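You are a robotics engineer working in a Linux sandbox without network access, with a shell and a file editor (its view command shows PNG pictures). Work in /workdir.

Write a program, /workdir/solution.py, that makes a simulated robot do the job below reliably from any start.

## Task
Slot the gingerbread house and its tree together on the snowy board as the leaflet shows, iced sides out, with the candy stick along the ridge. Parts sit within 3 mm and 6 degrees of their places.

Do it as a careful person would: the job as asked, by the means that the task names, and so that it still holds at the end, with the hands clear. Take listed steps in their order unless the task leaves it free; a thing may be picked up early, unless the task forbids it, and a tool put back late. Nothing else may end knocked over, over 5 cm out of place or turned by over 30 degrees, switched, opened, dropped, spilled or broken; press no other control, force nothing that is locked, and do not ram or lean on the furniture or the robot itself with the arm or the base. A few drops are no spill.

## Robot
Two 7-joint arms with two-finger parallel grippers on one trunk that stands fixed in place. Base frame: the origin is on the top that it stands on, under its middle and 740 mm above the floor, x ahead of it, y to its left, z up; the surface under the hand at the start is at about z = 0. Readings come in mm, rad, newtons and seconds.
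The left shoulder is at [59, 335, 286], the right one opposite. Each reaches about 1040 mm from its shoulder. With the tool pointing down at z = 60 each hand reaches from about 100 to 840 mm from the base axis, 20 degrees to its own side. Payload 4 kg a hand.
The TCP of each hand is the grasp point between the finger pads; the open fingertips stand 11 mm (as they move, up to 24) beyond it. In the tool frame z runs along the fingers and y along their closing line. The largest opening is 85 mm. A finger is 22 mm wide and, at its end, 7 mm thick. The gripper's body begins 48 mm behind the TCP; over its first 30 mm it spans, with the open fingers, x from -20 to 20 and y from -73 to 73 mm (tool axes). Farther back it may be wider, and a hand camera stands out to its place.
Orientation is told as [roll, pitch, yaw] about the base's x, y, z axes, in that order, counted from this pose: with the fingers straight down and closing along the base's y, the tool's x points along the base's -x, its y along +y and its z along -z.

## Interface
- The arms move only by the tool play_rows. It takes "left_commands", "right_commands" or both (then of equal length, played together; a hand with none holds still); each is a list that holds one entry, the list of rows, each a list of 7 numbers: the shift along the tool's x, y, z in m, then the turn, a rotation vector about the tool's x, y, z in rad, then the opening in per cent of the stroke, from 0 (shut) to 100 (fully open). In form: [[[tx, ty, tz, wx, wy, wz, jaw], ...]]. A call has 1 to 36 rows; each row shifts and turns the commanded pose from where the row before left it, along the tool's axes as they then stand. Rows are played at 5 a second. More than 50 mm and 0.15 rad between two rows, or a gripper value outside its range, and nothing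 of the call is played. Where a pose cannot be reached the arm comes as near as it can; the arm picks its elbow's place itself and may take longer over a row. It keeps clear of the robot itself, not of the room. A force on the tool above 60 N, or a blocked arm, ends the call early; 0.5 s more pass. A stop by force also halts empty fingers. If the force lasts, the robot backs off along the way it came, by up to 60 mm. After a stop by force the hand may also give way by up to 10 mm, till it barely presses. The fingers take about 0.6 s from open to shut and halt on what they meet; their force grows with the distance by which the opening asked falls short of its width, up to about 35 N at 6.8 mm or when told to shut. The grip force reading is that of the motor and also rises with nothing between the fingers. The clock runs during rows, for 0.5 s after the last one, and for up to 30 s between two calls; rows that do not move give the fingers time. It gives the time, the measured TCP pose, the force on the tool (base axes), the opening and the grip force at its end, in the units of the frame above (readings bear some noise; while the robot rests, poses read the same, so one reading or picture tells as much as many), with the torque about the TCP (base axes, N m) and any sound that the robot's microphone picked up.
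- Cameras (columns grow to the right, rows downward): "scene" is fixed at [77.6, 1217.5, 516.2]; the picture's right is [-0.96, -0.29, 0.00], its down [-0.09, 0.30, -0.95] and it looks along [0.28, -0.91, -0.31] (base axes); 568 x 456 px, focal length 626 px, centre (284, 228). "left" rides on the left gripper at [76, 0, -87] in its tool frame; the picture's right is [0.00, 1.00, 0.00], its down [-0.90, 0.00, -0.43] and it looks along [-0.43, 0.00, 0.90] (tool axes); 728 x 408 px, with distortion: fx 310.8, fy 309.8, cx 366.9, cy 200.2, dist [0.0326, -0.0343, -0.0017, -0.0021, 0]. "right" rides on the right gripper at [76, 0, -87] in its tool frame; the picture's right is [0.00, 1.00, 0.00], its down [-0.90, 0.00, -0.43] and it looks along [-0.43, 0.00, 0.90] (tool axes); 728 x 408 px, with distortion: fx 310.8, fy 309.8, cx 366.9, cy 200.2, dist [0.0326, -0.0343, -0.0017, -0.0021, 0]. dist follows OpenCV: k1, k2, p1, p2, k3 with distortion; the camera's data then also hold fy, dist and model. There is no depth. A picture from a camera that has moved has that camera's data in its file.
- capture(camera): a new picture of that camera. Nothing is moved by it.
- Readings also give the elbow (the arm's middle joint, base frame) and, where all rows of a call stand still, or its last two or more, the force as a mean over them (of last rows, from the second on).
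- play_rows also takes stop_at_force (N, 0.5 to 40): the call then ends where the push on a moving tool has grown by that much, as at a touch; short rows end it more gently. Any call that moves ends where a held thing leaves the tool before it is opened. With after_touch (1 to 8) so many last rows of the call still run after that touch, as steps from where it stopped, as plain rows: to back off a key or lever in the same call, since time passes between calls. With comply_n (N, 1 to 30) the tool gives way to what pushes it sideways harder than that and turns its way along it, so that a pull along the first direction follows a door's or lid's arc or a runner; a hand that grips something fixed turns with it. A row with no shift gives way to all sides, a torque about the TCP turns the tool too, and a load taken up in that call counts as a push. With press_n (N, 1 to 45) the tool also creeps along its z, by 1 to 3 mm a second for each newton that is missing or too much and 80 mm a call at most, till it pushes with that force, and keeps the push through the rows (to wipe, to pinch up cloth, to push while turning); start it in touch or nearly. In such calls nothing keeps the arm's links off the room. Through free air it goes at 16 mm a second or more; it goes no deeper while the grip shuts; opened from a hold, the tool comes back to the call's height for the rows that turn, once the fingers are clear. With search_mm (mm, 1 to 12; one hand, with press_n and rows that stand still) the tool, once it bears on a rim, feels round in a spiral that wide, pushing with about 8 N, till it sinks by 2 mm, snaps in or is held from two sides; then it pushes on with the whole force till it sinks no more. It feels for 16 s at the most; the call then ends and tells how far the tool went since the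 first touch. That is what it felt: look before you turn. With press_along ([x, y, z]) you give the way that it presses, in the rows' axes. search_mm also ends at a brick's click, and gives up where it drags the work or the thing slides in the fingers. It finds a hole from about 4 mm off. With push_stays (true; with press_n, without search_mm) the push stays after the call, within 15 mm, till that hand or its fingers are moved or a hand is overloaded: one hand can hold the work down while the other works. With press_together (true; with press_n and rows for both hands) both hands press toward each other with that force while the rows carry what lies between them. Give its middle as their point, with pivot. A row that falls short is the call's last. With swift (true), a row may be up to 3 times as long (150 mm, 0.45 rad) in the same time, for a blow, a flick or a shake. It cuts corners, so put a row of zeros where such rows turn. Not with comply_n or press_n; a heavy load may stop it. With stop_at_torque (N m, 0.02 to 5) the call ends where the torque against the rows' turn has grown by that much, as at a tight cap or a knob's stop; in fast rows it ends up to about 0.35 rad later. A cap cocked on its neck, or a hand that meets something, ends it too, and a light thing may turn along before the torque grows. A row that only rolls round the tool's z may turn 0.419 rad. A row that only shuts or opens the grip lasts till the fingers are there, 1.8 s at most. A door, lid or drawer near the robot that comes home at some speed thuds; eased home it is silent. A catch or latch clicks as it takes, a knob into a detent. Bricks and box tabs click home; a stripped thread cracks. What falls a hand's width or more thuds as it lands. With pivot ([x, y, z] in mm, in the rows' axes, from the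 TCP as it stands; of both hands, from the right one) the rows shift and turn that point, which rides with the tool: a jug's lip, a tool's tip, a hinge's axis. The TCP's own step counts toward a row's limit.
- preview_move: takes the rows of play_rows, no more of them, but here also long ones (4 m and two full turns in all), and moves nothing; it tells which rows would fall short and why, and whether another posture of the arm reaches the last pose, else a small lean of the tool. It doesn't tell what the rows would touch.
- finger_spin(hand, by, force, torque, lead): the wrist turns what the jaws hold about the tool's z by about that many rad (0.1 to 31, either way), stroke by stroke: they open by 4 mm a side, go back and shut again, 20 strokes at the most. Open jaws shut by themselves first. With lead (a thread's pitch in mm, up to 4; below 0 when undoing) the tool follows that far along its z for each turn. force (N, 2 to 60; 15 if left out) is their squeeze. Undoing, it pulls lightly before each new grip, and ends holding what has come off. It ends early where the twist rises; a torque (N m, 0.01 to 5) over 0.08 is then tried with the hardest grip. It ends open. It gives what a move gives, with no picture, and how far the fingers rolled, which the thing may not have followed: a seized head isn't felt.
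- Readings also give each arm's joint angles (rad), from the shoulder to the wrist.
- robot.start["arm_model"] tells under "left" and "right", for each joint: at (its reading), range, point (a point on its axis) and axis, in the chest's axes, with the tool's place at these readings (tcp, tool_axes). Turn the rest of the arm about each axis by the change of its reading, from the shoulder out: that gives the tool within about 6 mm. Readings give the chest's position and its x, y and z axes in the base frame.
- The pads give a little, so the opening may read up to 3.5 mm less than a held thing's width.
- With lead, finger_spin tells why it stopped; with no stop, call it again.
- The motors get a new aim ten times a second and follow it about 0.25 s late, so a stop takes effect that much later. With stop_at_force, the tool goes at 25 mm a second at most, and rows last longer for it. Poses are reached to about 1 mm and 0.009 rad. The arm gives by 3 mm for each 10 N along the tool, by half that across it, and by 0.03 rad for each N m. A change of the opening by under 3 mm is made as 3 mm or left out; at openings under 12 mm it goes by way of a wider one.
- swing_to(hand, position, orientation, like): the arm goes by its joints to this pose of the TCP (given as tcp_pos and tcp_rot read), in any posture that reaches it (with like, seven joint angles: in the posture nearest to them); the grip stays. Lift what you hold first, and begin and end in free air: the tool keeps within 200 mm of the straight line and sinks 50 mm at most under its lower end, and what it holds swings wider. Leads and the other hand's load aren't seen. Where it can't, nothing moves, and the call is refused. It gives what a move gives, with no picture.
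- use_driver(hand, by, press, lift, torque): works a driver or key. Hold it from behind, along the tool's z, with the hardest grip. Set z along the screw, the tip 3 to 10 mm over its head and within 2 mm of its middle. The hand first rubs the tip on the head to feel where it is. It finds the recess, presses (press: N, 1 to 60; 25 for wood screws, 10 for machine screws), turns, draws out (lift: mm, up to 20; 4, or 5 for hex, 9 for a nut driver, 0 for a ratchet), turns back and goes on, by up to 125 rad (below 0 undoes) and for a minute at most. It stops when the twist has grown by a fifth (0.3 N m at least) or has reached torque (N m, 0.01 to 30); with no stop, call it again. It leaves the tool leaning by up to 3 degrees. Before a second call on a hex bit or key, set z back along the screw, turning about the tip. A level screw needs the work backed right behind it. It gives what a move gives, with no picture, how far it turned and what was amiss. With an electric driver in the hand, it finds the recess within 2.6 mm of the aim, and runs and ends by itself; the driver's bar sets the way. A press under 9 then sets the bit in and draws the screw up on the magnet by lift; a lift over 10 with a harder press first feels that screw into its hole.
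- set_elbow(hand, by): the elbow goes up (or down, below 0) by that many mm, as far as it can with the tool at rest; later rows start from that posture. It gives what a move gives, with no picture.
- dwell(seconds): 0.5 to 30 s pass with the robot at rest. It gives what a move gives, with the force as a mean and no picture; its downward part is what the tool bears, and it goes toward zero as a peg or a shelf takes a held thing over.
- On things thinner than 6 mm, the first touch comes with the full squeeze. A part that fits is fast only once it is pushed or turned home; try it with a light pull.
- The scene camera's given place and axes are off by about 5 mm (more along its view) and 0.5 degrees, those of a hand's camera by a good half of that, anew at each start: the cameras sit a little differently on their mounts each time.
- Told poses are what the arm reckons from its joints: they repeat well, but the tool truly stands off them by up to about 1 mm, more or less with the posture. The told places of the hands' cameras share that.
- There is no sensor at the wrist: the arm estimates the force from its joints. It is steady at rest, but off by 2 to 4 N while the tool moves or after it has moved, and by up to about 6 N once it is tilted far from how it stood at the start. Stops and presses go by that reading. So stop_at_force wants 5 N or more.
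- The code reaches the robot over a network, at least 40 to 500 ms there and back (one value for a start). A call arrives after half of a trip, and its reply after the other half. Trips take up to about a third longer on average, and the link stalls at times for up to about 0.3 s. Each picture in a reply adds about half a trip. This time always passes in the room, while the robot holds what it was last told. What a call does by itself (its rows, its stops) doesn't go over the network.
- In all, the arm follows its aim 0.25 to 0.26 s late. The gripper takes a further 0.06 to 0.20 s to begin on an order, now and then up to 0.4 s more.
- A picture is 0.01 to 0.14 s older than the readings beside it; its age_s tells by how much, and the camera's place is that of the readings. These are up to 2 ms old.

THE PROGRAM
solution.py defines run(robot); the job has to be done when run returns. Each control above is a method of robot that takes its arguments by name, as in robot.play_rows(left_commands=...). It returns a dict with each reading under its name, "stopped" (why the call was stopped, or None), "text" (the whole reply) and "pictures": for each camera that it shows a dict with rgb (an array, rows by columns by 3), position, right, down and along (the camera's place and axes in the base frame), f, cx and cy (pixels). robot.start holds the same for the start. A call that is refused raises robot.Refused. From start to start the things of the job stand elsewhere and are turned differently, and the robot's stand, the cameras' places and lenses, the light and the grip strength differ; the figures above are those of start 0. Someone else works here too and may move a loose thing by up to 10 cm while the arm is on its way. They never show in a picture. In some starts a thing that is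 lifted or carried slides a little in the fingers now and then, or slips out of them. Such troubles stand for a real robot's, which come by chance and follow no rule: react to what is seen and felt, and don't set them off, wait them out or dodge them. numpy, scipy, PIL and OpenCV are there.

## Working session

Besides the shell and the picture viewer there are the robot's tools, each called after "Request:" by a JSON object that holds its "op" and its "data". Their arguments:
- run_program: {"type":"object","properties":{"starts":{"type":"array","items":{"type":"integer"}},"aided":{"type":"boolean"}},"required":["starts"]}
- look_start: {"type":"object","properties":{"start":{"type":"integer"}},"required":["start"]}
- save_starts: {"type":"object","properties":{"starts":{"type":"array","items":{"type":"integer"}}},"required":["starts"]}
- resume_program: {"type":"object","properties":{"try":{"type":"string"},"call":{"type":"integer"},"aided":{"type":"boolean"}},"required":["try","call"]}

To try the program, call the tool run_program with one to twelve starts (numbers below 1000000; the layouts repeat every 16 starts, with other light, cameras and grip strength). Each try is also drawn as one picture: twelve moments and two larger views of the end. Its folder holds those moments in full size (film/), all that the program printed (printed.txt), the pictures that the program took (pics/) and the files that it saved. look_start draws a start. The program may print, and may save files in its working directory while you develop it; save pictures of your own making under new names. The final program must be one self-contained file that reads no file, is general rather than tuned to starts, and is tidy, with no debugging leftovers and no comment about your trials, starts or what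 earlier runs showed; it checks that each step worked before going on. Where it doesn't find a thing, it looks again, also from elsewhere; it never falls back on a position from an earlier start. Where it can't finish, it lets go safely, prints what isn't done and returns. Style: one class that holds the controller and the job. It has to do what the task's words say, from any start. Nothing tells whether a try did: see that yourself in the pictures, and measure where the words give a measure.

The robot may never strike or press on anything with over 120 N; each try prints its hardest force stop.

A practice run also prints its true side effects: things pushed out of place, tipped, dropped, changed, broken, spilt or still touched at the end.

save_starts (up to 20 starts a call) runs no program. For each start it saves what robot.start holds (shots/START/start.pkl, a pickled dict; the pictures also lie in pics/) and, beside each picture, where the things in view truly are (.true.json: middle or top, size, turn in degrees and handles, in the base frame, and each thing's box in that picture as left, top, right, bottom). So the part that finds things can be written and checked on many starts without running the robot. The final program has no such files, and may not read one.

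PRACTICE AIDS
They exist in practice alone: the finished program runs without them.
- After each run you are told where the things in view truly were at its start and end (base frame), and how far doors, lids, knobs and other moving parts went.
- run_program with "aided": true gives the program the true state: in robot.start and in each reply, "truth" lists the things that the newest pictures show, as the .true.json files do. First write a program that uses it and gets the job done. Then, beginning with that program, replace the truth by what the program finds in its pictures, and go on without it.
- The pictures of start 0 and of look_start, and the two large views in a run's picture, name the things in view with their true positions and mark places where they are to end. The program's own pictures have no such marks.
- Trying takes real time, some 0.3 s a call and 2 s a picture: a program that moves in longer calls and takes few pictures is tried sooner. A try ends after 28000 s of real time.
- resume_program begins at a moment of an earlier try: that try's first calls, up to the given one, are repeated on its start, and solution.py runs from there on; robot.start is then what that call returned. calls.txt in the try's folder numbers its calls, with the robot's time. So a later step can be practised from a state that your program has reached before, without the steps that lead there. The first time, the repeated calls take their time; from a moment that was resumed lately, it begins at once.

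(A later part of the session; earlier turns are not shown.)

```bash
cd /workdir && cat src/a_head.py src/b_shapes.py
```

```text
"""Builds the slot-together gingerbread house and its tree on the snowy board.

Lengths are in mm and angles in rad; a pose is a 4 x 4 matrix.  Parts are found by fitting their
outlines to the pictures of the hand cameras, and are slotted in under a guard on the force.
"""
from itertools import product
from types import SimpleNamespace as Record

import cv2
import numpy as np
from scipy.optimize import linprog
from scipy.spatial.transform import Rotation

HANDS = ("left", "right")
OTHER = {"left": "right", "right": "left"}
X, Y, Z = np.eye(3)
DOWN = np.diag([-1.0, 1.0, -1.0, 1.0])       # the tool's axes with the fingers straight down
DEG = np.pi / 180


# ---------------------------------------------------------------------------------- poses

def shift(x=0.0, y=0.0, z=0.0):
    pose = np.eye(4)
    pose[:3, 3] = x, y, z
    return pose


def turn(rotation_vector):
    pose = np.eye(4)
    pose[:3, :3] = cv2.Rodrigues(np.asarray(rotation_vector, float))[0]
    return pose


def inverse(pose):
    return np.linalg.inv(pose)


def apply(pose, points):
    return points @ pose[:3, :3].T + pose[:3, 3]


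def rotation_vector(pose):
    return Rotation.from_matrix(pose[..., :3, :3]).as_rotvec()


def offset(six):
    """The pose with this shift (three numbers) and rotation vector (three more)."""
    return shift(*six[:3]) @ turn(six[3:])


def difference(a, b):
    """The six numbers that lead from pose a to pose b, in the axes of a."""
    step = inverse(a) @ b
    return np.r_[step[:3, 3], rotation_vector(step)]


def norm(vectors):
    return np.linalg.norm(vectors, axis=-1)


def unit(vectors):
    return vectors / np.maximum(norm(vectors), 1e-9)[..., None]


def altered(record, **changes):
    return Record(**{**vars(record), **changes})


def wrap(angle):
    return (angle + np.pi) % (2 * np.pi) - np.pi


def at_height(pose, z):
    return shift(z=z - pose[2, 3]) @ pose


def on_table(pose):
    return shift(*pose[:2, 3]) @ turn(Z * np.arctan2(pose[1, 0], pose[0, 0]))


def tool_coordinates(pose):
    """A tool pose as position, lean (a level rotation vector) and heading."""
    axis = np.cross(-Z, pose[:3, 2])
    lean = unit(axis) * np.arctan2(norm(axis), -pose[2, 2])
    upright = turn(-lean) @ pose @ DOWN
    return np.r_[pose[:3, 3], lean[:2], np.arctan2(upright[1, 0], upright[0, 0])]


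def tool_poses(coordinates):
    """The poses of many such coordinates."""
    rows = coordinates.reshape(-1, 6)
    turns = (Rotation.from_rotvec(np.c_[rows[:, 3:5], np.zeros(len(rows))])
             * Rotation.from_rotvec(rows[:, 5:] * Z))
    poses = np.tile(np.eye(4), (len(rows), 1, 1))
    poses[:, :3, :3] = turns.as_matrix() @ DOWN[:3, :3]
    poses[:, :3, 3] = rows[:, :3]
    return poses.reshape(coordinates.shape[:-1] + (4, 4))


# ---------------------------------------------------------------------------------- shapes
# A shape is a list of prisms.  An upright plate has x along it and z up from the middle of its
# foot; its iced face looks along -y.  A roof has z out of its iced face and y along the ridge.

THICK = 7.0
SLOT = 4.3                                   # half a slot's width
PITCH = 40 * DEG                             # of the roof
PEAK = 108.5                                 # of a gable, over its foot
PEG = 47.0                                   # from the peak to a peg's middle, along the slope
STRIPE = 18.0                                # from one red stripe of the candy stick to the next
SPIRAL = 107                                 # the length of the stick that is striped
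SNOW = 14.0                                  # the top of the snowy board
TRAY = 8.0                                   # the top of the boards that the parts come on
UPRIGHT = turn(X * np.pi / 2)
ALONG_X = turn(Y * np.pi / 2)


def prism(outline, thickness, frame, colour=None, role="body", spacing=3.0):
    """An outline (counter-clockwise) drawn out to both sides of the x-y plane of a frame.

    Its role is "body", or "mark" for icing and holes, which show on a body of the given colour.
    Points along its edges are kept with the normals of the two faces that meet there.
    """
    corners = np.array(outline, float)
    sides = np.roll(corners, -1, 0) - corners
    along = np.c_[unit(sides), np.zeros(len(sides))]
    out = np.cross(along, Z)
    edges = []
    for i, length in enumerate(norm(sides)):
        start, count = np.r_[corners[i], 0], max(1, round(length / spacing))
        for cap in (1, -1) if thickness else (1,):
            for part in (np.arange(count) + 0.5) / count:
                point = start + along[i] * length * part + Z * cap * thickness / 2
                edges.append((point, along[i], Z * cap, out[i]))
        if thickness and np.cross(along[i - 1], along[i])[2] > 0.01:
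            count = max(2, round(thickness / spacing))
            for part in (np.arange(count) + 0.5) / count - 0.5:
                edges.append((start + Z * thickness * part, Z, out[i - 1], out[i]))
    edges = np.array(edges) @ frame[:3, :3].T
    edges[:, 0] += frame[:3, 3]
    hull = apply(frame, np.vstack([np.c_[corners, np.full(len(corners), cap * thickness / 2)]
                                   for cap in (1, -1)]))
    return Record(corners=corners, sides=sides, half=thickness / 2, frame=frame, colour=colour,
                  role=role, edges=edges, hull=hull)


def box(x, y):
    return [(x, -y), (x, y), (-x, y), (-x, -y)]


def disc(radius, corners=12):
    angles = np.arange(corners) * 2 * np.pi / corners
    return radius * np.c_[np.cos(angles), np.sin(angles)]


def rounded_box(x, y, radius):
    return [(sx * (x - radius) + radius * np.cos(a), sy * (y - radius) + radius * np.sin(a))
            for k, (sx, sy) in enumerate([(1, 1), (-1, 1), (-1, -1), (1, -1)])
            for a in (k + np.linspace(0, 1, 7)) * np.pi / 2]


def mirrored(right_half):
    return right_half + [(-x, z) for x, z in right_half[::-1] if x]


def slot(x, mouth, end):
    """A slot with a bevelled mouth, as an outline passes it from left to right."""
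    neck = mouth + np.sign(end - mouth) * 5
    return [(x - SLOT - 2.5, mouth), (x - SLOT, neck), (x - SLOT, end),
            (x + SLOT, end), (x + SLOT, neck), (x + SLOT + 2.5, mouth)]


def on_slope(down, out):
    """The point of a gable so far down its slope and so far out from it."""
    return (down * np.cos(PITCH) + out * np.sin(PITCH),
            PEAK - down * np.sin(PITCH) + out * np.cos(PITCH))


def make_shapes():
    peg = [on_slope(PEG + down, out)
           for down, out in [(8, 0), (8, 7), (5, 12.2), (-5, 12.2), (-8, 7), (-8, 0)]]
    boughs = [(30, 0), (30, 9), (19.4, 26), (24.6, 26), (13.6, 47), (17.5, 47)]
    plates = {
        "wall": ("brown", [(58, 0), (58, 60)] + slot(40, 60, 30)[::-1]),
        "gable": ("brown", slot(45, 0, 30.5) + [(63, 0), (63, 56)] + peg + [(0, PEAK)]),
        "short tree": ("green", boughs + [(10.2, 64)] + slot(0, 64, 32)[:2:-1]),
        "tall tree": ("green", slot(0, 0, 32.5)[3:] + boughs + [(0.8, 86)]),
    }
    shapes = {kind: [prism(mirrored(half), THICK, UPRIGHT, colour, spacing=2.5)]
              for kind, (colour, half) in plates.items()}
    shapes["roof"] = [prism(box(46, 62), THICK, shift(z=THICK / 2), "brown"),
                      prism(disc(11, 24), 13, shift(z=13.5))]
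    shapes["roof"] += [prism(disc(3.5, 8), 0, shift(x, y, THICK + 0.7), "brown", "mark")
                       for x in (-28, 28) for y in (-48, -24, 0, 24, 48)]
    shapes["candy"] = [prism(disc(5, 16), 110, ALONG_X, "red")]
    shapes["board"] = [prism(box(130, 90), 12, shift(z=6), "red", spacing=6),
                       prism(rounded_box(122.4, 82.2, 20), 0, shift(z=SNOW), "red", "mark", 6)]
    return shapes


def blocks(*rows):
    """Boxes on the table, each given by its middle, half its length and width, and its height."""
    return [prism(box(length, width), top, shift(x, y, top / 2), spacing=100) for x, y, length, width, top in rows]


def make_tray(side):
    """A tray with its holders, seen from its tree: y leads to its gable, and its middle lies to one side."""
    return blocks((60 * side, 5, 135, 115, TRAY), (0, 0, 9, 13, 20), (0, 80, 31, 13, 20), (0, -75, 31, 13, 20))


def make_places():
    """Where the leaflet puts the parts, in the frame of the snowy board and in its order."""
    house, tree = shift(-35, 0, SNOW), shift(88, -40, SNOW)
    both = [house, house @ turn(Z * np.pi)]
    x, z = on_slope(PEG, 0)
    return {
        "wall": [side @ shift(45) @ turn(Z * np.pi / 2) for side in both],
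        "gable": [side @ shift(y=-40) for side in both],
        "roof": [side @ shift(x, 0, z) @ turn(Y * PITCH) for side in both],
        "candy": [house @ shift(z=PEAK + 4.6) @ turn(Z * np.pi / 2)],
        "short tree": [tree @ turn(Z * np.pi / 2)],
        "tall tree": [tree],
    }


SHAPES = make_shapes()
PLACES = make_places()
PLATES = ("wall", "gable", "short tree", "tall tree")
COLOURS = {kind: shape[0].colour for kind, shape in SHAPES.items()}
HULLS = {kind: np.vstack([p.hull for p in shape]) for kind, shape in SHAPES.items()}
FITTINGS = blocks((0, 0, 123, 83, SNOW), (88, -40, 12, 39, 22), (-35, -64, 8, 16, 22),     # of the snowy board
                  *[(x, y, 12 - 7 * bool(y), 27 - 23 * bool(y), 22) for x in (-80, 10) for y in (-62.5, 0, 62.5)])
TRAYS = {"short tree": make_tray(-1), "tall tree": make_tray(1) + blocks((100, 85, 6, 13, 24), (170, 85, 6, 13, 24))}
EITHER_WAY = {kind: [np.eye(4)] + [turn(Z * np.pi)] * (kind not in ("wall", "gable", "board"))
              for kind in SHAPES}


def outline_distance(solid, flat):
    """How far points of a prism's own plane lie outside its outline; below 0 inside."""
    rel = flat[:, None] - solid.corners
    part = np.clip((rel * solid.sides).sum(-1) / (solid.sides ** 2).sum(-1), 0, 1)
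    distance = norm(rel - part[..., None] * solid.sides).min(1)
    height = rel[..., 1] / np.where(solid.sides[:, 1] == 0, 1e-9, solid.sides[:, 1])
    crossings = (height >= 0) & (height < 1) & (rel[..., 0] < height * solid.sides[:, 0])
    return np.where(crossings.sum(1) % 2, -distance, distance)


def distance_to(shape, pose, points):
    """How far points lie from the bodies of a shape; below 0 inside."""
    nearest = np.full(len(points), np.inf)
    for solid in shape:
        if solid.role == "body":
            local = apply(inverse(pose @ solid.frame), points)
            apart = np.c_[outline_distance(solid, local[:, :2]), abs(local[:, 2]) - solid.half]
            nearest = np.minimum(nearest, norm(np.maximum(apart, 0)) + np.minimum(apart.max(1), 0))
    return nearest
```

```bash
cd /workdir && cat src/c_vision.py src/c_search.py
```

```text
# ---------------------------------------------------------------------------------- pictures

def ramp(values, low, high):
    return np.clip((values - low) / (high - low), 0, 1)


def camera_pose(picture):
    told = shift(*picture["position"])
    told[:3, :3] = np.transpose([picture["right"], picture["down"], picture["along"]])
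    return shift(*picture["position"]) @ turn(rotation_vector(told))


def make_view(picture, hand, tool, mount, opening):
    """A hand's picture with its camera's pose, maps of the colours sought, and the hand in it."""
    rgb = picture["rgb"].astype(np.float32)
    logs = np.log(cv2.GaussianBlur(rgb, (0, 0), 0.7) + 8)
    tints = -np.diff(logs)
    light = logs[::4, ::4, 1] >= np.percentile(logs[::4, ::4, 1], 60)
    tints -= np.median(tints[::4, ::4][light], 0)
    tints *= 1 + 0.7 * ramp(logs[..., 1:2], 4.6, 5.4)        # bright light washes the colours out
    warm, yellow = tints[..., 0], tints[..., 1]
    colours = {"brown": ramp(warm, 0.23, 0.39) * ramp(yellow - 0.2 * warm, 0.03, 0.15),
               "red": ramp(warm, 0.12, 0.4) * ramp(yellow - 0.2 * warm, 0.08, 0.0),
               "green": ramp(-warm, 0.12, 0.35) * ramp(yellow, 0.05, 0.25),
               "blue": ramp(-warm - yellow, -0.2, 0.3)}
    balls = hand_balls(opening)
    return Record(image=cv2.GaussianBlur((rgb / 255) ** 1.5, (0, 0), 0.7), colours=colours, hand=hand,
                  tool=tool, pose=tool @ mount, balls=np.c_[apply(tool, balls[:, :3]), balls[:, 3]],
                  focal=np.array([picture["f"], picture["fy"]]), dist=np.array(picture["dist"]),
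                  centre=np.array([picture["cx"], picture["cy"]]), size=np.array(rgb.shape[1::-1]))


def project(view, points):
    """The pixels of points, and which of them lie within the picture."""
    local = (points - view.pose[:3, 3]) @ view.pose[:3, :3]
    depth = np.maximum(local[..., 2], 1)
    x, y = local[..., 0] / depth, local[..., 1] / depth
    square = x * x + y * y
    k1, k2, p1, p2, k3 = view.dist
    r2 = np.minimum(square, 2.2)
    gain = 1 + r2 * (k1 + r2 * (k2 + r2 * k3)) + 2 * (p1 * y + p2 * x)
    pixels = np.stack([x * gain + p2 * r2, y * gain + p1 * r2], -1) * view.focal + view.centre
    within = (local[..., 2] > 20) & (square < 2.2) & ((pixels > 3) & (pixels < view.size - 4)).all(-1)
    return np.clip(pixels, -3000, 3000), within


def lens(view):
    return np.array([[view.focal[0], 0, view.centre[0]], [0, view.focal[1], view.centre[1]], [0, 0, 1]])


def rays(view, pixels):
    flat = cv2.undistortPoints(pixels.astype(float)[:, None], lens(view), view.dist)[:, 0]
    return np.c_[flat, np.ones(len(flat))] @ view.pose[:3, :3].T


def sample(image, pixels):
    """The values of an image at pixels given in rows and columns."""
    return cv2.remap(image, pixels.astype(np.float32), None, cv2.INTER_LINEAR, borderMode=cv2.BORDER_REPLICATE)


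def cross2(a, b):
    return a[..., 0] * b[..., 1] - a[..., 1] * b[..., 0]


def hidden(view, points, things):
    """Which points the hand or one of the things hides from the camera."""
    eye = view.pose[:3, 3]
    length, way = norm(points - eye), unit(points - eye)

    def behind(centres, radii):
        along = way @ (centres - eye).T
        return (norm(centres - eye) ** 2 - along ** 2 < radii ** 2) & (along > 0) & (along - radii < length[:, None])

    result = behind(view.balls[:, :3], view.balls[:, 3]).any(1)
    for thing in things:
        for solid in SHAPES[thing.kind]:
            if solid.role != "body":
                continue
            middle = solid.hull.mean(0)
            near = ~result & behind(apply(thing.pose, middle[None]), norm(solid.hull - middle).max(keepdims=True))[:, 0]
            if not near.any():
                continue
            local = inverse(thing.pose @ solid.frame)
            start = apply(local, points[near])
            span = apply(local, eye) - start
            faces = (np.array([-solid.half, solid.half]) - start[:, 2:]) / (span[:, 2:] + 1e-9)
            enter, leave = np.maximum(faces.min(1), 0), np.minimum(faces.max(1), 1)
            rel = solid.corners - start[:, None, :2]
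            across = cross2(span[:, None], solid.sides) + 1e-9
            along_ray, along_side = cross2(rel, solid.sides) / across, cross2(rel, span[:, None]) / across
            cuts = (along_side >= 0) & (along_side < 1) & (along_ray > enter[:, None])
            result[near] = (enter < leave) & ((cuts.sum(1) % 2 == 1) | (cuts & (along_ray < leave[:, None])).any(1))
    return result


def visible_edges(view, thing, others):
    """A thing's edge points that show in a view: point, tangent, way out, and what kind of edge.

    The kind is 1 for an outline, with the thing's colour inside; -1 for a mark, with that colour
    outside; 0 for an edge with that colour on both sides, or of a piece without one colour.
    """
    eye = apply(inverse(thing.pose), view.pose[:3, 3])
    found = []
    for solid in SHAPES[thing.kind]:
        edges = solid.edges
        sight = unit(eye - edges[:, 0])
        facing = (edges[:, 2:] * sight[:, None]).sum(-1)
        if solid.role == "mark":
            out, kind, shows = edges[:, 3], -np.ones(len(edges)), facing[:, 0] > 0.25
        else:
            out, crease = edges[:, 2] + edges[:, 3], facing.min(1) > 0
            sharp = (edges[:, 2] * edges[:, 3]).sum(1) < 0.8
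            kind = 1.0 * (~crease & (solid.colour is not None))
            shows = np.where(crease, sharp & (facing.min(1) > 0.12), facing.max(1) > 0)
        shows &= abs((edges[:, 1] * sight).sum(1)) < 0.95
        found.append(np.c_[edges[:, 0], edges[:, 1], unit(out), kind][shows])
    found = np.vstack(found)
    found = found[project(view, apply(thing.pose, found[:, :3]))[1]]
    found = found[~hidden(view, apply(thing.pose, found[:, :3] + 0.5 * found[:, 6:9]), [thing] + others)]
    beside = apply(thing.pose, found[:, :3] + 2 * found[:, 6:9])
    alike = [other for other in others if COLOURS[other.kind] == COLOURS[thing.kind] != "red"]
    if alike:
        found[hidden(view, beside + 200 * unit(beside - view.pose[:3, 3]), alike) & (found[:, 9] > 0), 9] = 0
    return found


def edge_profiles(view, thing, edges, reach):
    """Looks across each edge, so many pixels to either side, for where the picture has it.

    Gives the places and strengths of the best candidates, the edges' points, and by how many
    pixels an edge moves when its point does.
    """
    points = apply(thing.pose, edges[:, :3])
    pixels = project(view, points)[0]
    slopes = project(view, points[:, None] + 0.1 * np.eye(3))[0] * 10 - pixels[:, None] * 10
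    tangent, out = (np.einsum("ni,nij->nj", edges[:, k:k + 3] @ thing.pose[:3, :3].T, slopes) for k in (3, 6))
    normal = unit(tangent[:, ::-1] * [1, -1])
    normal *= np.where((normal * out).sum(1) < 0, -1, 1)[:, None]
    steps = np.arange(-reach - 7, reach + 8)
    line = pixels[:, None] + normal[:, None] * steps[:, None]
    profile = sample(view.image, line)
    colour = sample(view.colours[COLOURS[thing.kind]], line)
    change = norm(profile[:, 7:-5] - profile[:, 5:-7])
    before, here, after = change[:, :-2], change[:, 1:-1], change[:, 2:]
    peak = (here >= before) & (here > after)
    place = steps[7:-7] + np.clip((before - after) / (2 * (before + after - 2 * here) - 1e-6), -0.5, 0.5)
    count = 2 * reach + 1
    inner, outer = (np.mean([colour[:, 7 + side * k:7 + side * k + count] for k in (2, 2, 3, 5, 7)], 0)
                    for side in (-1, 1))
    kind = edges[:, 9:]
    own, other = np.where(kind < 0, outer, inner), np.where(kind < 0, inner, outer)
    likely = np.where(kind == 0, 0.3 * ramp(own + other, -0.5, 1), np.maximum(own * (1 - 0.8 * other), 0.2 if thing.kind == "candy" else 0.04))
    strength = peak * likely * ramp(here / (norm(profile[:, 7:-7]) ** 0.7 + 0.02), 0.03, 0.3)
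    best = np.argsort(-strength, 1)[:, :4]
    pull = np.einsum("nij,nj->ni", slopes, normal)
    return np.take_along_axis(place, best, 1), np.take_along_axis(strength, best, 1), points, pull


def leverage(frame, points, pull):
    """How edges at these points move in the picture as they are shifted and turned in a frame."""
    local = pull @ frame[:3, :3]
    return np.c_[local, np.cross(apply(inverse(frame), points), local)]


def fit(views, thing, spread, others=(), reaches=(12, 5, 3), mounts=()):
    """Moves a thing, by about the spread in its own axes, till its edges lie on those seen.

    Blur lets a colour grow or shrink by part of a pixel, which is fitted along; so are the mounts
    of the cameras that are given.  The thing is left with the count of the outline points that
    show, and with the support: the share of them that the pictures have.
    """
    stiffness = np.array([np.r_[spread, 0.6]] + [[3, 3, 4, 0.006, 0.006, 0.006, 1]] * 2).ravel() ** -2.0
    gone, others = np.zeros((3, 7)), [other for other in others if other is not thing]
    thing.shown, thing.support = 0, 0.0
    for reach in reaches:
        blocks = []
        for view in views:
            if view.hand in mounts:
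                view = altered(view, pose=view.tool @ mounts[view.hand])
            edges = visible_edges(view, thing, others)
            if len(edges):
                place, strength, points, pull = edge_profiles(view, thing, edges, reach)
                slope = np.zeros((len(edges), 3, 7))
                slope[:, 0] = np.c_[leverage(thing.pose, points, pull), edges[:, 9]]
                if view.hand in mounts:
                    slope[:, 1 + HANDS.index(view.hand), :6] = -leverage(view.pose, points, pull)
                blocks.append((place - edges[:, 9:] * gone[0, 6], strength,
                               slope.reshape(len(edges), -1), edges[:, 9] != 0))
        if not blocks:
            return
        place, strength, slope, outline = map(np.concatenate, zip(*blocks))
        step = np.zeros(len(stiffness))
        for width in np.geomspace(reach / 2, max(0.7, reach / 8), 8):
            miss = place - (slope @ step)[:, None]
            belief = strength * np.exp(-0.5 * (miss / width) ** 2)
            weight = strength * belief / (belief.sum(1, keepdims=True) + 0.1) / (1 + width)
            normal = slope.T @ (slope * weight.sum(1)[:, None]) + np.diag(stiffness)
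            step += np.linalg.solve(normal, slope.T @ (weight * miss).sum(1) - stiffness * (gone.ravel() + step))
        gone += step.reshape(gone.shape)
        found = (ramp(strength, 0.05, 0.15) * (abs(place - (slope @ step)[:, None]) < 1.3)).max(1)
        thing.shown, thing.support = outline.sum(), found[outline].sum() / max(outline.sum(), 1)
        move, *nudges = [offset(row[:6]) for row in step.reshape(gone.shape)]
        thing.pose = thing.pose @ move
        for hand in mounts:
            mounts[hand] = mounts[hand] @ nudges[HANDS.index(hand)]


# ---------------------------------------------------------------------------------- finding things

def make_probes(kind, count=36):
    """Points on a thing that show its colour, and as many just beside it."""
    solid = SHAPES[kind][0]
    if kind == "candy":
        along = np.linspace(-52, 52, count)
        beside = np.c_[along, np.resize([11, -11], count), 0 * along]
        beside[::4] = np.outer(np.resize([63, -63, 68, -68], len(beside[::4])), X)
        return np.vstack([np.outer(along, X), beside])
    random = np.random.default_rng(0)
    flat = random.uniform(solid.corners.min(0) - 20, solid.corners.max(0) + 20, (6000, 2))
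    depth = -outline_distance(solid, flat)
    on, beside = (depth > 2.5) & (depth < 16), (depth < -4) & (depth > -9)
    if kind == "board":
        on, beside = abs(depth - 4) < 2, abs(abs(depth - 2) - 18) < 2
    flat = np.vstack([flat[on][:count], flat[beside][:count]])
    return apply(solid.frame, np.c_[flat, np.full(len(flat), solid.half * (kind == "board"))])


PROBES = {kind: make_probes(kind) for kind in SHAPES}
MIDDLE = {kind: (hull.min(0) + hull.max(0)) / 2 for kind, hull in HULLS.items()}


def chart(view, kind, known):
    """A view without distortion: its projection, and a map of where the colour of a kind shows.

    The map has a second layer that tells where neither the hand nor a known thing is.
    """
    colour = view.colours[COLOURS[kind]]
    if kind in ("wall", "gable", "roof"):
        colour = np.maximum(colour, cv2.erode(view.colours["red"], np.ones((5, 5))))
    if kind == "candy":
        colour = ramp(colour, 0.05, 0.45)
    size = {"candy": 9, "roof": 13}.get(kind, 5)
    colour = cv2.morphologyEx(colour, cv2.MORPH_CLOSE, cv2.getStructuringElement(cv2.MORPH_ELLIPSE, (size, size)))
    free = np.ones(colour.shape, np.uint8)
    for thing in sorted(known, key=lambda thing: thing.kind != "board"):
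        for solid in SHAPES[thing.kind]:
            pixels, within = project(view, apply(thing.pose, solid.hull))
            if within.any() and (solid.role == "body" or thing.kind == "board"):
                cv2.fillConvexPoly(free, cv2.convexHull(pixels.round().astype(np.int32)), int(solid.role == "mark"))
    for ball, pixel in zip(view.balls, project(view, view.balls[:, :3])[0]):
        depth = (ball[:3] - view.pose[:3, 3]) @ view.pose[:3, 2]
        if depth > 2.5 * ball[3]:
            cv2.circle(free, pixel.astype(int).tolist(), int(1.2 * ball[3] * view.focal[0] / depth), 0, -1)
    layers = cv2.GaussianBlur(np.dstack([colour * free, free]).astype(np.float32), (0, 0), 1.2)
    matrix = lens(view)
    return Record(projection=(matrix @ inverse(view.pose)[:3]).astype(np.float32),
                  layers=cv2.undistort(layers, matrix, view.dist), view=view, seeds=np.argwhere(colour * free > 0.7))


def contrast(charts, kind, poses):
    """How much better than nothing a thing at each of these poses explains the charts."""
    probes = np.c_[PROBES[kind], np.ones(len(PROBES[kind]))].astype(np.float32).T
    half, poses = probes.shape[1] // 2, poses.astype(np.float32)
    total = np.zeros(len(poses))
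    for own in charts:
        image = ((own.projection @ poses).reshape(-1, 4) @ probes).reshape(len(poses), 3, -1)
        depth = np.where(image[:, 2] > 20, image[:, 2], np.float32(1e-3))
        values = cv2.remap(own.layers, image[:, 0] / depth, image[:, 1] / depth, cv2.INTER_NEAREST)
        on, beside = values[:, :half].mean(1), values[:, half:].mean(1)
        total += on[:, 0] - 0.35 * on[:, 1] - beside[:, 0]
    return total


def settle(kind, turns, ground):
    """The height of a thing's middle when it rests, so turned, on that ground."""
    return ground - (turns[:, 2] @ (HULLS[kind] - MIDDLE[kind]).T).min(1)


def mismatch(kind, pose, other):
    """How far the corners of a shape at one pose lie from those at another, whichever way round."""
    corners = apply(pose, HULLS[kind])
    return min(norm(corners - apply(other @ turn(Z * angle), HULLS[kind])).max() for angle in (0, np.pi))


def guesses(kind, views, known, fallen):
    """The likeliest poses of a thing: as it comes, or fallen and lying in any way."""
    random = np.random.default_rng(len(views))
    charts = [chart(view, kind, known) for view in views]
    seeded = [own for own in charts if len(own.seeds) > 15]
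    if not seeded:
        return []
    each = (12000 if fallen else 6000) // len(seeded)
    eyes = np.repeat([own.view.pose[:3, 3] for own in seeded], each, 0)
    sights = np.vstack([rays(own.view, own.seeds[random.integers(len(own.seeds), size=each), ::-1]) for own in seeded])
    total = len(eyes)
    tilts = np.zeros((total, 3))
    if fallen and kind != "board":
        tilts[:, 0] = random.choice([-1, 1], total) * np.pi / 2 * (kind in PLATES)
        tilts[::2, :2] = random.uniform(-np.pi, np.pi, (total, 2))[::2] * (0.3 if kind == "roof" else [1, 0.5])
    turns = Rotation.from_euler("yxz", np.c_[tilts[:, [1, 0]], random.uniform(-np.pi, np.pi, total)]).as_matrix()
    ground = 0 if kind == "board" else random.uniform(0, SNOW, total) if fallen else TRAY + 12 * (kind == "candy")
    height = settle(kind, turns, ground)
    arm = np.einsum("nij,nj->ni", turns, PROBES[kind][random.integers(len(PROBES[kind]) // 2, size=total)] - MIDDLE[kind])
    middles = eyes + sights * ((height + arm[:, 2] - eyes[:, 2]) / np.minimum(sights[:, 2], -0.05))[:, None] - arm
    freedom = np.array([1, 1, 0.7, 1, 1, 1] if fallen else [1, 1, 0, 0, 0, 1]) * [1, 1, 1, 0.018, 0.018, 0.018]

    def as_poses():
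        poses = np.tile(np.eye(4), (len(turns), 1, 1))
        poses[:, :3, :3], poses[:, :3, 3] = turns, middles - turns @ MIDDLE[kind]
        return poses

    def scores():
        sunk = np.maximum(settle(kind, turns, -2) - middles[:, 2], 0)
        far = norm(np.maximum(abs(middles - WORKSPACE[0]) - WORKSPACE[1], 0))
        return contrast(charts, kind, as_poses()) - 0.05 * (sunk + far)

    score, brood = scores(), 20
    for keep, stride in [(160, 8), (120, 6), (80, 5), (60, 4), (40, 3), (30, 2), (25, 2), (20, 1.5), (20, 1)]:
        order = np.argsort(-score)
        cells = np.c_[middles[order] // 14, abs(turns[order, :2, 0]) // 0.35, turns[order, 2, 1:] // 0.5]
        chosen = order[np.sort(np.unique(cells, axis=0, return_index=True)[1])[:keep * (1 + fallen)]]
        turns, middles = np.repeat(turns[chosen], brood, 0), np.repeat(middles[chosen], brood, 0)
        steps = random.normal(size=(len(turns), 6)) * freedom * stride
        steps[::brood] = 0
        turns, middles = Rotation.from_rotvec(steps[:, 3:]).as_matrix() @ turns, middles + steps[:, :3]
        score = scores().reshape(-1, brood)
        best = score.argmax(1) + brood * np.arange(len(score))
        turns, middles, score = turns[best], middles[best], score.max(1)
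    kept = []
    for index in np.argsort(-score):
        pose = as_poses()[index]
        if score[index] > max(0.15, 0.3 * score.max()) and all(mismatch(kind, pose, other) > 8 for other in kept):
            kept.append(pose)
    return kept[:8 if fallen else 4]


WORKSPACE = np.array([(480, 0, 70), (470, 620, 70)])     # its middle, and half of its size


def shade(views, thing, others, points, colour):
    """The mean of a colour at points of a thing, wherever they show, and how many did."""
    values = []
    for view in views:
        places = apply(thing.pose, points)
        pixels, within = project(view, places)
        shows = within & ~hidden(view, places, [thing] + others)
        values += sample(view.colours[colour], pixels[None])[0][shows].tolist()
    return sum(values) / max(len(values), 1), len(values)


def read_stripes(views, candy, others):
    """Shifts the candy stick along itself to the middle of its red spiral; tells how plain that is."""
    along = np.arange(-95, 95.1, 0.25)
    red, plain = np.zeros(len(along)), 0.0
    for view in views:
        eye = apply(inverse(candy.pose), view.pose[:3, 3])
        angles = np.arctan2(eye[2], eye[1]) + np.linspace(-1.1, 1.1, 11)
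        points = apply(candy.pose, along[:, None, None] * X + 5 * np.c_[0 * angles, np.cos(angles), np.sin(angles)])
        pixels, within = project(view, points)
        shows = within[:, 5] & ~hidden(view, points[:, 5], others)
        inner = shows & (abs(along) < 47)
        if inner.sum() > 120:
            values = sample(view.colours["red"], pixels)
            spiral = np.exp(1j * (2 * np.pi * along[:, None] / STRIPE - angles))
            wave = np.mean((values[inner] - values[inner].mean()) * spiral[inner])
            plain = max(plain, abs(wave) / (values[inner].std() + 0.03))
            stripe = np.cos(np.angle(spiral) - np.angle(wave)) > 0.5
            level = values[inner][stripe[inner]].mean()
            red += shows * abs(wave) * (stripe * (values - level / 2)).sum(1) * (150 / norm(eye)) ** 2
    match = np.correlate(red, np.ones(4 * SPIRAL + 1), "valid")
    moves = (np.arange(len(match)) - (len(match) - 1) / 2) / 4
    candy.pose = candy.pose @ shift(moves[np.argmax(match - 0.002 * abs(match.max() * moves))])
    return plain


def read_ends(views, candy):
    """Shifts the candy stick along itself till its white ends meet the brown of the roofs behind them."""
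    moves = np.arange(-11, 11.1, 0.25)
    match = np.zeros(len(moves))
    for view in views:
        edges = visible_edges(view, candy, [])
        for end in (-1, 1):
            rim = edges[(edges[:, 0] * end > 54.9) & (edges[:, 9] > 0), :3]
            if len(rim) > 2:
                pixels = project(view, apply(candy.pose, rim + moves[:, None, None] * X))[0]
                white = sample(view.image, pixels)[..., 2].mean(1)
                brown = sample(view.colours["brown"], pixels).mean(1)
                fall, rise = (np.correlate(np.pad(values, span, "edge"), np.sign(np.arange(-span, span + 1)) * end / span)
                              for values, span in [(-white / white.max(), 3), (brown, 14)])
                match += np.maximum(fall, 0) * rise
    if match.max() > 0.06:
        candy.pose = candy.pose @ shift(moves[match.argmax()])


def measure(views, thing, spread, others, reaches=(12, 5, 3)):
    """Fits one thing to the views, and tells whether they show it there."""
    others = [other for other in others if other is not thing]
    fit(views, thing, spread, others, reaches)
    if thing.kind == "candy":
        thing.support *= ramp(read_stripes(views, thing, others), 0.2, 0.45)
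        thing.pose = thing.pose @ turn(X * np.arctan2(-thing.pose[2, 1], thing.pose[2, 2]))
        if thing.pose[2, 3] > PEAK:
            read_ends(views, thing)
    return is_seen(thing)


RAILS = np.array([(x + side, y, SNOW + 8) for x in (-80, 10) for side in (-8, 8) for y in range(-24, 25, 6)])
PANES = {"wall": [(x + dx, z) for x in (-17, 17) for dx in (-4, 4) for z in (26, 38)],
         "gable": [(x, z) for x in (-4, 4) for z in (22, 32, 66, 74)]}
UNMOVED = [0.25, 0.25, 0.01, 1e-4, 1e-4, 5e-4]           # spreads, as fit takes them
ON_TABLE = [8, 8, 0.01, 1e-4, 1e-4, 0.05]
NEAR_TABLE = [8, 8, 3, 0.01, 0.01, 0.08]
AS_IT_CAME = [8, 8, 0.03, 0.01, 0.002, 0.08]
ANY_WAY = [8, 8, 8, 0.1, 0.1, 0.1]


def right_way_round(views, thing, others):
    """Turns the board round if its rails say so, or a plate if its icing does; False if unclear."""
    ways = [Record(kind=thing.kind, pose=thing.pose @ turn(Z * angle)) for angle in (0, np.pi)]
    if thing.kind == "board":
        votes = [shade(views, way, others, RAILS, "blue")[0] * 10 for way in ways]
    elif thing.kind in PANES:
        panes = np.array([(x, -THICK / 2 - 0.6, z) for x, z in PANES[thing.kind]])
        facing = [[view for view in views if unit(apply(inverse(way.pose), view.pose[:3, 3]))[1] < -0.25] for way in ways]
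        votes = [(0.55 - brown) * min(count / 4, 2) for brown, count in
                 (shade(own, way, others, panes, "brown") for own, way in zip(facing, ways))]
    else:
        return True
    if abs(votes[0] - votes[1]) < 0.3:
        return False
    thing.pose = ways[np.argmax(votes)].pose
    return True


def middle_of(thing):
    return apply(thing.pose, MIDDLE[thing.kind])


def find(kinds, views, known, fallen=False):
    """Things of these kinds (one for each entry) that the views show beside the known things."""
    wanted, found = list(kinds), []
    while wanted:
        scene, before = known + found, len(found)
        spread = ANY_WAY if fallen else NEAR_TABLE if wanted == ["board"] else AS_IT_CAME
        candidates = [Record(kind=kind, pose=pose, place=None, spread=spread, facing_known=False, hemmed_in=False)
                      for kind in dict.fromkeys(wanted) for pose in guesses(kind, views, scene, fallen)]
        for thing in candidates:
            measure(views, thing, spread, scene, (8, 4))
        for thing in sorted(candidates, key=lambda thing: -thing.support):
            if thing.kind in wanted and is_seen(thing):
                charts = [chart(view, thing.kind, known + found) for view in views]
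                if contrast(charts, thing.kind, thing.pose[None]) > 0.15:
                    wanted.remove(thing.kind)
                    found.append(thing)
        if len(found) == before:
            break
    return found


def is_seen(thing):
    return thing.shown >= 30 and thing.support >= {"candy": 0.4, "roof": 0.45}.get(thing.kind, 0.55)
```

```bash
cd /workdir && cat src/d_arm.py; sed -n 1,300p src/e_class.py
```

```text
# ---------------------------------------------------------------------------------- arm and hand

TIP = 24.0                                   # the fingertips of a nearly shut hand, beyond the TCP
WRIST = 310.0                                # from the TCP back to the wrist
REACH = 715.0                                # from the shoulder to the wrist, at the most
ROW_SHIFT, ROW_TURN = 48.0, 0.145            # the longest row
OVER_ALL = 345.0                             # a TCP this high clears the leaflet


def fingertip(opening):
    return min(TIP, np.sqrt(57.0 ** 2 - (opening / 2 - 5) ** 2) - 32)


def hand_balls(opening):
    """Balls (x, y, z, radius in the tool's frame) that fill the hand and its camera."""
    inner, tip = opening / 2, fingertip(opening)
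    finger = [(x, inner + 3.5, tip - 3.5, 3.5) for x in (-6, 6)]
    finger += [(x, inner + 5, tip - back, 5) for x in (-6, 6) for back in (11, 20, 30)]
    finger += [(x, inner + y, tip - back, r) for x in (-7, 7) for y, back, r in [(12, 46, 12), (22, 54, 12)]]
    finger += [(x, 12 + inner / 2, -45, 11) for x in (-8, 8)]
    finger += [(2, 32 + 0.75 * inner, -44, 12), (2, 40 + inner / 2, -56, 14), (0, 42 + inner / 3, -75, 20)]
    body = [(0, 0, -70, 26), (0, 0, -100, 42), (0, 0, -140, 44), (0, 0, -190, 48), (0, 0, -250, 50),
            (82, 0, -101, 23), (55, 0, -118, 14), (-48, 0, -104, 22), (52, 0, -155, 28)]
    return np.array([(x, side * y, z, r) for x, y, z, r in finger for side in (1, -1)] + body, float)


def make_arm(start, hand):
    model, axes = start["arm_model"][hand], np.array(start["chest axes"])
    points = np.array(model["point"]) @ axes + start["chest position"]
    tool = shift(*(np.array(model["tcp"]) @ axes + start["chest position"]))
    tool[:3, :3] = (np.array(model["tool_axes"]) @ axes).T
    spin = unit(np.array(model["axis"]) @ axes)
    return Record(at=np.array(model["at"]), limits=np.array(model["range"]), points=points, spin=spin,
                  cross=np.cross(np.eye(3), spin[:, None]), tool=tool, shoulder=points[1])


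def forward(arm, joints):
    """For many sets of joint angles: tool poses, a point of each joint's axis, and the axes."""
    turned, moved = np.tile(np.eye(3), (len(joints), 1, 1)), np.zeros((len(joints), 3))
    points, axes = [], []
    for i, angle in enumerate((joints - arm.at).T[..., None, None]):
        points.append(turned @ arm.points[i] + moved)
        axes.append(turned @ arm.spin[i])
        turned = turned @ (np.eye(3) + np.sin(angle) * arm.cross[i]
                           + (1 - np.cos(angle)) * (arm.cross[i] @ arm.cross[i]))
        moved = points[-1] - turned @ arm.points[i]
    poses = np.tile(np.eye(4), (len(joints), 1, 1))
    poses[:, :3, :3], poses[:, :3, 3] = turned, moved
    return poses @ arm.tool, np.stack(points, 1), np.stack(axes, 1)


def follow(arm, joints, goals, rounds=2):
    """Brings many arms toward their goals by the least joint motion, as the controller does."""
    for _ in range(rounds):
        poses, points, axes = forward(arm, joints)
        miss = np.c_[(goals - poses)[:, :3, 3] / 300,
                     np.cross(poses[:, :3, :3], goals[:, :3, :3], axis=1).sum(2) / 2]
        slope = np.concatenate([np.cross(axes, poses[:, None, :3, 3] - points) / 300, axes], 2)
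        square = slope.transpose(0, 2, 1) @ slope + 2e-3 * np.eye(6)
        joints = joints + (slope @ np.linalg.solve(square, miss[..., None]))[..., 0]
    return joints, norm(miss), points


def segment_distance(points, start, end):
    part = np.clip((points - start) @ (end - start) / ((end - start) @ (end - start)), 0, 1)
    return norm(points - start - part[..., None] * (end - start))


# ---------------------------------------------------------------------------------- the job

PARKED = {"left": (330, 560, OVER_ALL), "right": (330, -560, OVER_ALL)}
STATIONS = [(300, 0, 15), (520, 0, 5), (500, 100, 20), (330, 150, 15), (330, -150, 15), (500, -150, 10)]
GRIP_HEIGHT = {"wall": 52, "gable": 94, "short tree": 56, "tall tree": 90.5}     # of the TCP
OPENING = {"roof": 46.0, "candy": 28.0, **dict.fromkeys(PLATES, 30.0)}
WIDTH = {"roof": 21.4, "candy": 9.0, **dict.fromkeys(PLATES, THICK)}     # in the fingers
OFF_MIDDLE = {"candy": (-32, -16, 16, 32), "wall": (-22, 22)}            # where else they may be held
TREE_PINCHES = [(0, 5, 60.0, 0), (0, -1, 60.0, 8), (0, 10.5, 60.0, 8), (0, 32, 49.2, 25)]
PINCHES = {"wall": [(x, 30, 60.0, abs(x)) for x in (-22, 22, -42, 42)],  # on a flat plate: x, z, width and cost
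           "gable": [(0, 19.5, 81.4, 0)], "short tree": TREE_PINCHES, "tall tree": TREE_PINCHES}
STEP = 5.0                                   # by which the pushing of a plate is thought through
MEETING = shift(430, 0, 260)                 # where one hand passes a plate to the other
SQUEEZES = [(0.8, 2.0), (0.9, 2.0), (0.95, 1.6), (1.0, 1.2), (1.3, 1.2), (2.0, 1.2)]    # mm, and N that will do
CONTACTS = {"wall": (8,), "gable": (60, 30), "short tree": (8,), "tall tree": (64, 32),
            "roof": (12,), "candy": (4,)}    # how far short of home a part may first catch
COMES_AFTER = {"gable": "wall", "roof": "gable", "candy": "roof", "tall tree": "short tree"}
SHUFFLES = {"roof": (Y, range(12, 6, -1)),   # to and fro at these heights, a part finds its pegs or stops
            **dict.fromkeys(("wall", "short tree", "tall tree"), (X, range(4, 0, -1)))}
IN_HAND = {"roof": [2, 1, 4, 0.03, 0.08, 0.02], "candy": [0.5, 0.5, 2, 0.01, 0.02, 0.02],
           **dict.fromkeys(PLATES, [0.8, 0.5, 3, 0.01, 0.015, 0.01])}
IN_PLACE = {"candy": [1, 0.1, 0.1, 1e-3, 1e-3, 1e-3],
            **dict.fromkeys(PLATES + ("roof",), [1.5, 1.5, 0.7, 0.03, 0.03, 0.02])}
NEAR_PLACE = [3, 3, 2, 0.05, 0.03, 0.03]
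SEATS = {"wall": (58, 0, 0), "gable": (45, 0, 30), "short tree": (30, 0, 0), "tall tree": (30, 0, 0),
         "roof": (0, 40, 0), "candy": (40, 0, 0)}        # a part rests here and just opposite
LEEWAY = {"roof": (5, 4, 3.5), "candy": (2.5, 6, 6), **dict.fromkeys(PLATES, (4, 4, 2.5))}   # of these, as seen


def make_grip(kind, pose, cost):
    """A way to hold a part: the tool's pose in the part's frame, and a cost for being awkward."""
    return Record(pose=pose, cost=cost, width=WIDTH[kind], opening=OPENING[kind], lead=[])


def standard_grips(kind):
    if kind == "roof":
        return [knob_grip(heading, lean * DEG) for heading in np.arange(12) * np.pi / 6 for lean in (0, -18, 18, -28, 28)]
    grips = []
    for heading in (0, np.pi):
        for lean in (0, -20 * DEG, 20 * DEG):
            if kind == "candy":
                holds = [(5 * abs(lean), TIP - under, cost) for under, cost in [(5.5, 0), (3, 10), (1, 60)]]
            else:
                holds = [(GRIP_HEIGHT[kind] - 12 + 10 * abs(lean), 12, 0)]
            for point, depth, cost in holds:
                pose = shift(z=point) @ turn(Z * heading) @ DOWN @ turn(Y * lean) @ shift(z=-depth)
                grips.append(make_grip(kind, pose, cost + abs(lean) * 40))
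    return grips


def face_grips(part):
    """The standard grips; for a fallen part also narrower ones, and those off its middle."""
    grips = standard_grips(part.kind)
    if has_fallen(part):
        grips += [altered(grip, pose=shift(x) @ grip.pose, cost=grip.cost + abs(x) / 2)
                  for grip in grips for x in OFF_MIDDLE.get(part.kind, ())]
        grips += [altered(grip, opening=grip.width + 9, cost=grip.cost + 8) for grip in grips]
    return grips


def edge_grips(plate):
    """Holds on two edges of a plate that lies flat; a gable is held by its slots."""
    face, grips = turn(Z * np.pi * (plate.pose[2, 1] > 0)), []
    for (x, z, width, cost), way, under in product(PINCHES[plate.kind], (1, -1), (2.5, 1)):
        heading = way * np.pi / 2 + np.pi / 2 * (plate.kind == "wall")
        pose = face @ shift(x, 0, z) @ UPRIGHT @ turn(Z * heading) @ DOWN @ shift(z=under - fingertip(width))
        grip = Record(pose=pose, cost=cost + 20 * (2.5 - under), width=width, opening=width + 14, lead=[])
        if plate.kind == "gable":
            grips.append(altered(grip, opening=width + 2.2, lead=into_slots(np.sign(pose[2, 0]), fingertip(width))))
        else:
            grips += [grip, altered(grip, opening=width + 7, cost=grip.cost + 10)]
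    return grips


def into_slots(way, tip):
    """Tool poses, relative to the grip, that wiggle the fingers corner first into a gable's slots and up to their ends."""
    corner = shift(11 * way, 0, tip)
    return [shift(way * (depth - 30.5), 1.5 * np.sin(depth * np.pi / 10) * (depth < 30))
            @ corner @ turn(-Y * way * 30 * DEG * ramp(depth, 26, 10)) @ inverse(corner) for depth in range(-8, 38, 2)]


def has_fallen(part):
    return part.spread is not AS_IT_CAME


def lies_flat(part):
    return part.kind in PLATES and abs(part.pose[2, 1]) > 0.5


def inner_points(plate):
    """Points all over the middle plane of a plate."""
    grid = np.mgrid[-62.5:63:5, 1.5:108:4.75].reshape(2, -1).T
    solid = SHAPES[plate.kind][0]
    inner = grid[outline_distance(solid, grid) < -0.5]
    return apply(solid.frame, np.c_[inner, np.zeros(len(inner))])


def touches(plate, way):
    """Holds of the shut hand from which it can push a plate that way: through its middle if flat, else over."""
    points = apply(plate.pose, inner_points(plate))
    middle = points.mean(0)
    lane = points[abs(cross2(way, points - middle)) < 13]
    spot = middle + way * (((lane - middle) @ way).min() - 18)
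    spot[2] = lane[np.argmin(lane @ way), 2] - 1 if lies_flat(plate) else middle[2] + 10
    poses = tool_poses(np.array([np.r_[spot + TIP * Z, 0, 0, np.arctan2(way[1], way[0]) + k * np.pi / 2]
                                 for k in range(4)]))
    return [Record(pose=inverse(plate.pose) @ pose, cost=0, width=4.0, opening=4.0, lead=[]) for pose in poses]


def slides(plate, way, relief):
    """The poses that a flat plate rests in as it is pushed one way in steps, till it meets something."""
    pose, inner, caught = plate.pose, inner_points(plate), np.inf
    for _ in range(18):
        points = apply(pose, inner)
        middle, ground = points.mean(0), relief(points) + THICK / 2
        free = ground < points[:, 2] + 2.5
        if (~free).sum() > caught or not free.any():
            return
        caught = (~free).sum()
        plane = np.c_[points[:, :2] - middle[:2], np.ones(len(points))]
        *slope, height = linprog(Z, -plane[free], -ground[free], bounds=[(-1, 1), (-1, 1), (0, None)]).x
        tip = np.cross(pose[:3, 1] * np.sign(pose[2, 1]), unit(Z - np.r_[slope, 0]))
        pose = shift(*middle[:2], height) @ turn(tip) @ shift(*-middle) @ pose
        yield pose
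        pose = shift(*way * STEP) @ pose


def knob_grip(heading, lean):
    """A hold on a roof's knob with as much of it on the pads as can be, so that the roof hangs firm."""
    corner = apply(DOWN @ turn(Y * lean), np.array([-11 * np.sign(lean), 0, TIP]))
    grip = shift(3 * np.sign(lean) - corner[0], 0, THICK + 1.3 - corner[2]) @ DOWN @ turn(Y * lean)
    return make_grip("roof", turn(Z * heading) @ grip, 20 * abs(lean) + (1 + 10 * abs(lean)) * abs(np.cos(heading)))


def steered(part):
    """The pose in the hand by which a part is led home: a sagging roof gets its slope from the gables."""
    if part.kind != "roof":
        return part.in_hand
    knob, sag = shift(*apply(part.in_hand, 14 * Z)), rotation_vector(part.in_hand @ inverse(part.as_taken))[1]
    return knob @ turn(-Y * sag) @ inverse(knob) @ part.in_hand


def cheapest(plans):
    return min(plans, key=lambda plan: plan.cost, default=None)


class HouseBuilder:
    def __init__(self, robot):
        self.robot = robot
        self.now = robot.start
        self.arms = {hand: make_arm(robot.start, hand) for hand in HANDS}
        self.aim = {hand: self.tool(hand) for hand in HANDS}
        self.jaw = dict.fromkeys(HANDS, 100.0)
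        self.told_mounts = {hand: inverse(self.tool(hand)) @ camera_pose(robot.start["pictures"][hand])
                            for hand in HANDS}
        self.mounts = dict(self.told_mounts)
        self.calibrated = set()
        self.parked = set()
        self.board = None
        self.parts = []
        self.held = None
        self.stands = {kind: [] for kind in PLACES}
        self.upset = set()
        self.failures = dict.fromkeys(PLACES, 0)

    # ------------------------------------------------------------------------------ moving

    def tool(self, hand):
        rolled = turn(Rotation.from_euler("xyz", self.now[hand + "_tcp_rot"]).as_rotvec())
        return shift(*self.now[hand + "_tcp_pos"]) @ rolled @ DOWN

    def joints(self, hand):
        return np.array(self.now[hand + "_joint angles"])

    def rows(self, hand, steps):
        """Rows from the hand's aim through steps of (pose, opening or None, longest shift)."""
        rows = []
        for goal, opening, stride in steps:
            if opening is not None:
                self.jaw[hand] = min(100.0, opening / 0.85)
            start, whole = self.aim[hand], difference(self.aim[hand], goal)
            count = int(np.ceil(max(norm(whole[:3]) / stride, norm(whole[3:]) / ROW_TURN, 0.5)))
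            for k in range(1, count + 1):
                pose = start @ offset(whole * k / count)
                row = difference(self.aim[hand], pose) * np.repeat([0.001, 1], 3)
                rows.append((np.round(row, 7).tolist() + [self.jaw[hand]], pose))
                self.aim[hand] = pose
        return rows

    def play(self, steps, **options):
        """Plays the steps of one or both hands, and tells whether they ran to their end."""
        rows = {hand: self.rows(hand, steps[hand]) for hand in steps}
        length = max(map(len, rows.values()))
        for hand, own in rows.items():
            own += [([0.0] * 6 + [self.jaw[hand]], self.aim[hand])] * (length - len(own))
        for first in range(0, length, 36):
            commands = {hand + "_commands": [[row for row, _ in own[first:first + 36]]]
                        for hand, own in rows.items()}
            self.now = self.robot.play_rows(**commands, **options)
            if self.now["stopped"]:
                for hand in rows:
                    self.aim[hand] = self.tool(hand)
                return False
        arrived = True
        for hand in rows:
            miss = difference(self.aim[hand], self.tool(hand))
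            near = norm(miss[:3]) < 4 and norm(miss[3:]) < 0.03
            if not (options and near):
                self.aim[hand] = self.aim[hand] @ offset(miss * (0.25 if near else 1))
            arrived &= near
        return arrived

    def ceiling(self, hand, poses):
        """The greatest height at which the arm still reaches each of these tool poses."""
        shoulder = self.arms[hand].shoulder
        wrist = poses[..., :3, 3] - WRIST * poses[..., :3, 2] - shoulder
        return poses[..., 2, 3] - wrist[..., 2] + np.sqrt(np.maximum(REACH ** 2 - norm(wrist[..., :2]) ** 2, 0))

    def within_reach(self, hand, pose):
        """The pose, drawn in toward the shoulder if the arm would not reach it."""
        inward = unit((self.arms[hand].shoulder - pose[:3, 3]) * [1, 1, 0])
        poses = np.array([shift(*inward * step) @ pose for step in range(0, 400, 10)])
        return poses[np.argmax(self.ceiling(hand, poses) > pose[2, 3] + 5)]

    def strain(self, hand, joints, points, poses):
        """A cost for each posture: for joints near their ends, a low arm and the robot in the way."""
        arm = self.arms[hand]
        margin = np.minimum(joints - arm.limits[:, 0], arm.limits[:, 1] - joints)
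        cost = (np.maximum(1 - margin / 0.3, 0) ** 2 * [10, 10, 10, 25, 10, 20, 6]).sum(1)
        cost += 8 * np.maximum(1 - abs(joints[:, 5]) / 0.3, 0)
        links = np.stack([points[:, 2], points[:, 3], (points[:, 3] + points[:, 5]) / 2], 1)
        cost += np.maximum(345 - points[:, 2, 2], 0) + np.maximum(345 - points[:, 3, 2], 0)
        balls = np.array([(0, 0, -10, 30), (82, 0, -101, 26), (0, 0, -90, 60), (0, 0, -170, 60), (0, 0, -290, 52)])
        centres = np.concatenate([balls[:, :3] @ poses[:, :3, :3].transpose(0, 2, 1)
                                  + poses[:, None, :3, 3], links], 1)
        radii = np.r_[balls[:, 3], 48, 48, 48]
        other = OTHER[hand]
        foot = self.arms[other].shoulder * [1, 1, 0]
        rods = [(0 * Z, 100 * Z, 50), (100 * Z, np.array([-190, 0, 850]), 20),
                (foot, foot + 700 * Z, 55), (np.array(PARKED[other]), np.array(PARKED[other]) + WRIST * Z, 90)]
        gap = np.min([segment_distance(centres, a, b) - radii - r for a, b, r in rods], (0, 2))
        own = segment_distance(centres[:, :5], arm.shoulder * [1, 1, 0], arm.shoulder) - radii[:5] - 52
        return cost + (np.maximum(35 - np.minimum(gap, own.min(1)), 0) / 5) ** 2

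    def rehearse(self, hand, paths, counts):
        """Costs (about seconds) of many paths of tool coordinates, so many steps to each leg."""
        joints = np.tile(self.joints(hand), (len(paths), 1))
        cost = np.zeros(len(paths))
        for leg, count in enumerate(counts):
            start, span = paths[:, leg], paths[:, leg + 1] - paths[:, leg]
            cost += np.maximum(norm(span[:, :3]) / ROW_SHIFT, norm(span[:, 3:]) / ROW_TURN) / 5
            worst = np.zeros(len(paths))
            for k in range(1, count + 1):
                goals = tool_poses(start + span * k / count)
                joints, miss, points = follow(self.arms[hand], joints, goals, 4 if k == count else 2)
                worst = np.maximum(worst, self.strain(hand, joints, points, goals))
            cost += worst + 5000 * np.maximum(miss - 0.005, 0)
        return cost

    @staticmethod
    def windings(start, goal):
        """The goal's coordinates, for turning there from the start one way round or the other."""
        angles = wrap(goal[5] - start[5]) + np.array([0, -2 * np.pi, 2 * np.pi])
        return [np.r_[goal[:5], start[5] + angle] for angle in angles if abs(angle) < 7]

    def easiest(self, hand, tours):
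        """Of several tours through as many tool poses, the one that is easiest on the arm."""
        paths, owners = [], []
        for tour in tours:
            own = [[tool_coordinates(self.aim[hand])]]
            for pose in tour:
                own = [path + [end] for path in own for end in self.windings(path[-1], tool_coordinates(pose))]
            paths += own
            owners += [tour] * len(own)
        return owners[np.argmin(self.rehearse(hand, np.array(paths), [6] * len(tours[0])))]

    def things(self):
        return [thing for thing in [self.board] + self.parts if thing and thing is not self.held]

    def clear_heights(self, hand, poses):
        """For each tool pose, the height at which the hand and its load pass over what is there."""
        balls = hand_balls(self.jaw[hand] * 0.85)
        if self.held:
            rim = apply(self.held.in_hand, SHAPES[self.held.kind][0].edges[::4, 0])
            balls = np.vstack([balls, np.c_[rim, np.zeros(len(rim))]])
        reach = balls[:, :3] @ poses[:, :3, :3].transpose(0, 2, 1)
        spots = reach[..., :2] + poses[:, None, :2, 3]
        ground = np.full(spots.shape[:2], 24.0)
        for thing in self.things():
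            hull = apply(thing.pose, HULLS[thing.kind])
            middle, size, angle = cv2.minAreaRect(hull[:, :2].astype(np.float32))
            local = abs((spots - middle) @ turn(Z * angle * DEG)[:2, :2]) - np.array(size) / 2
            over = norm(np.maximum(local, 0)) < balls[:, 3] + 22
            ground[over] = np.maximum(ground[over], hull[:, 2].max())
        return (ground + balls[:, 3] - reach[..., 2]).max(1) + 14

    def route(self, hand, goal, height=0.0):
        """Steps that take the hand to a pose, over all that stands between."""
```

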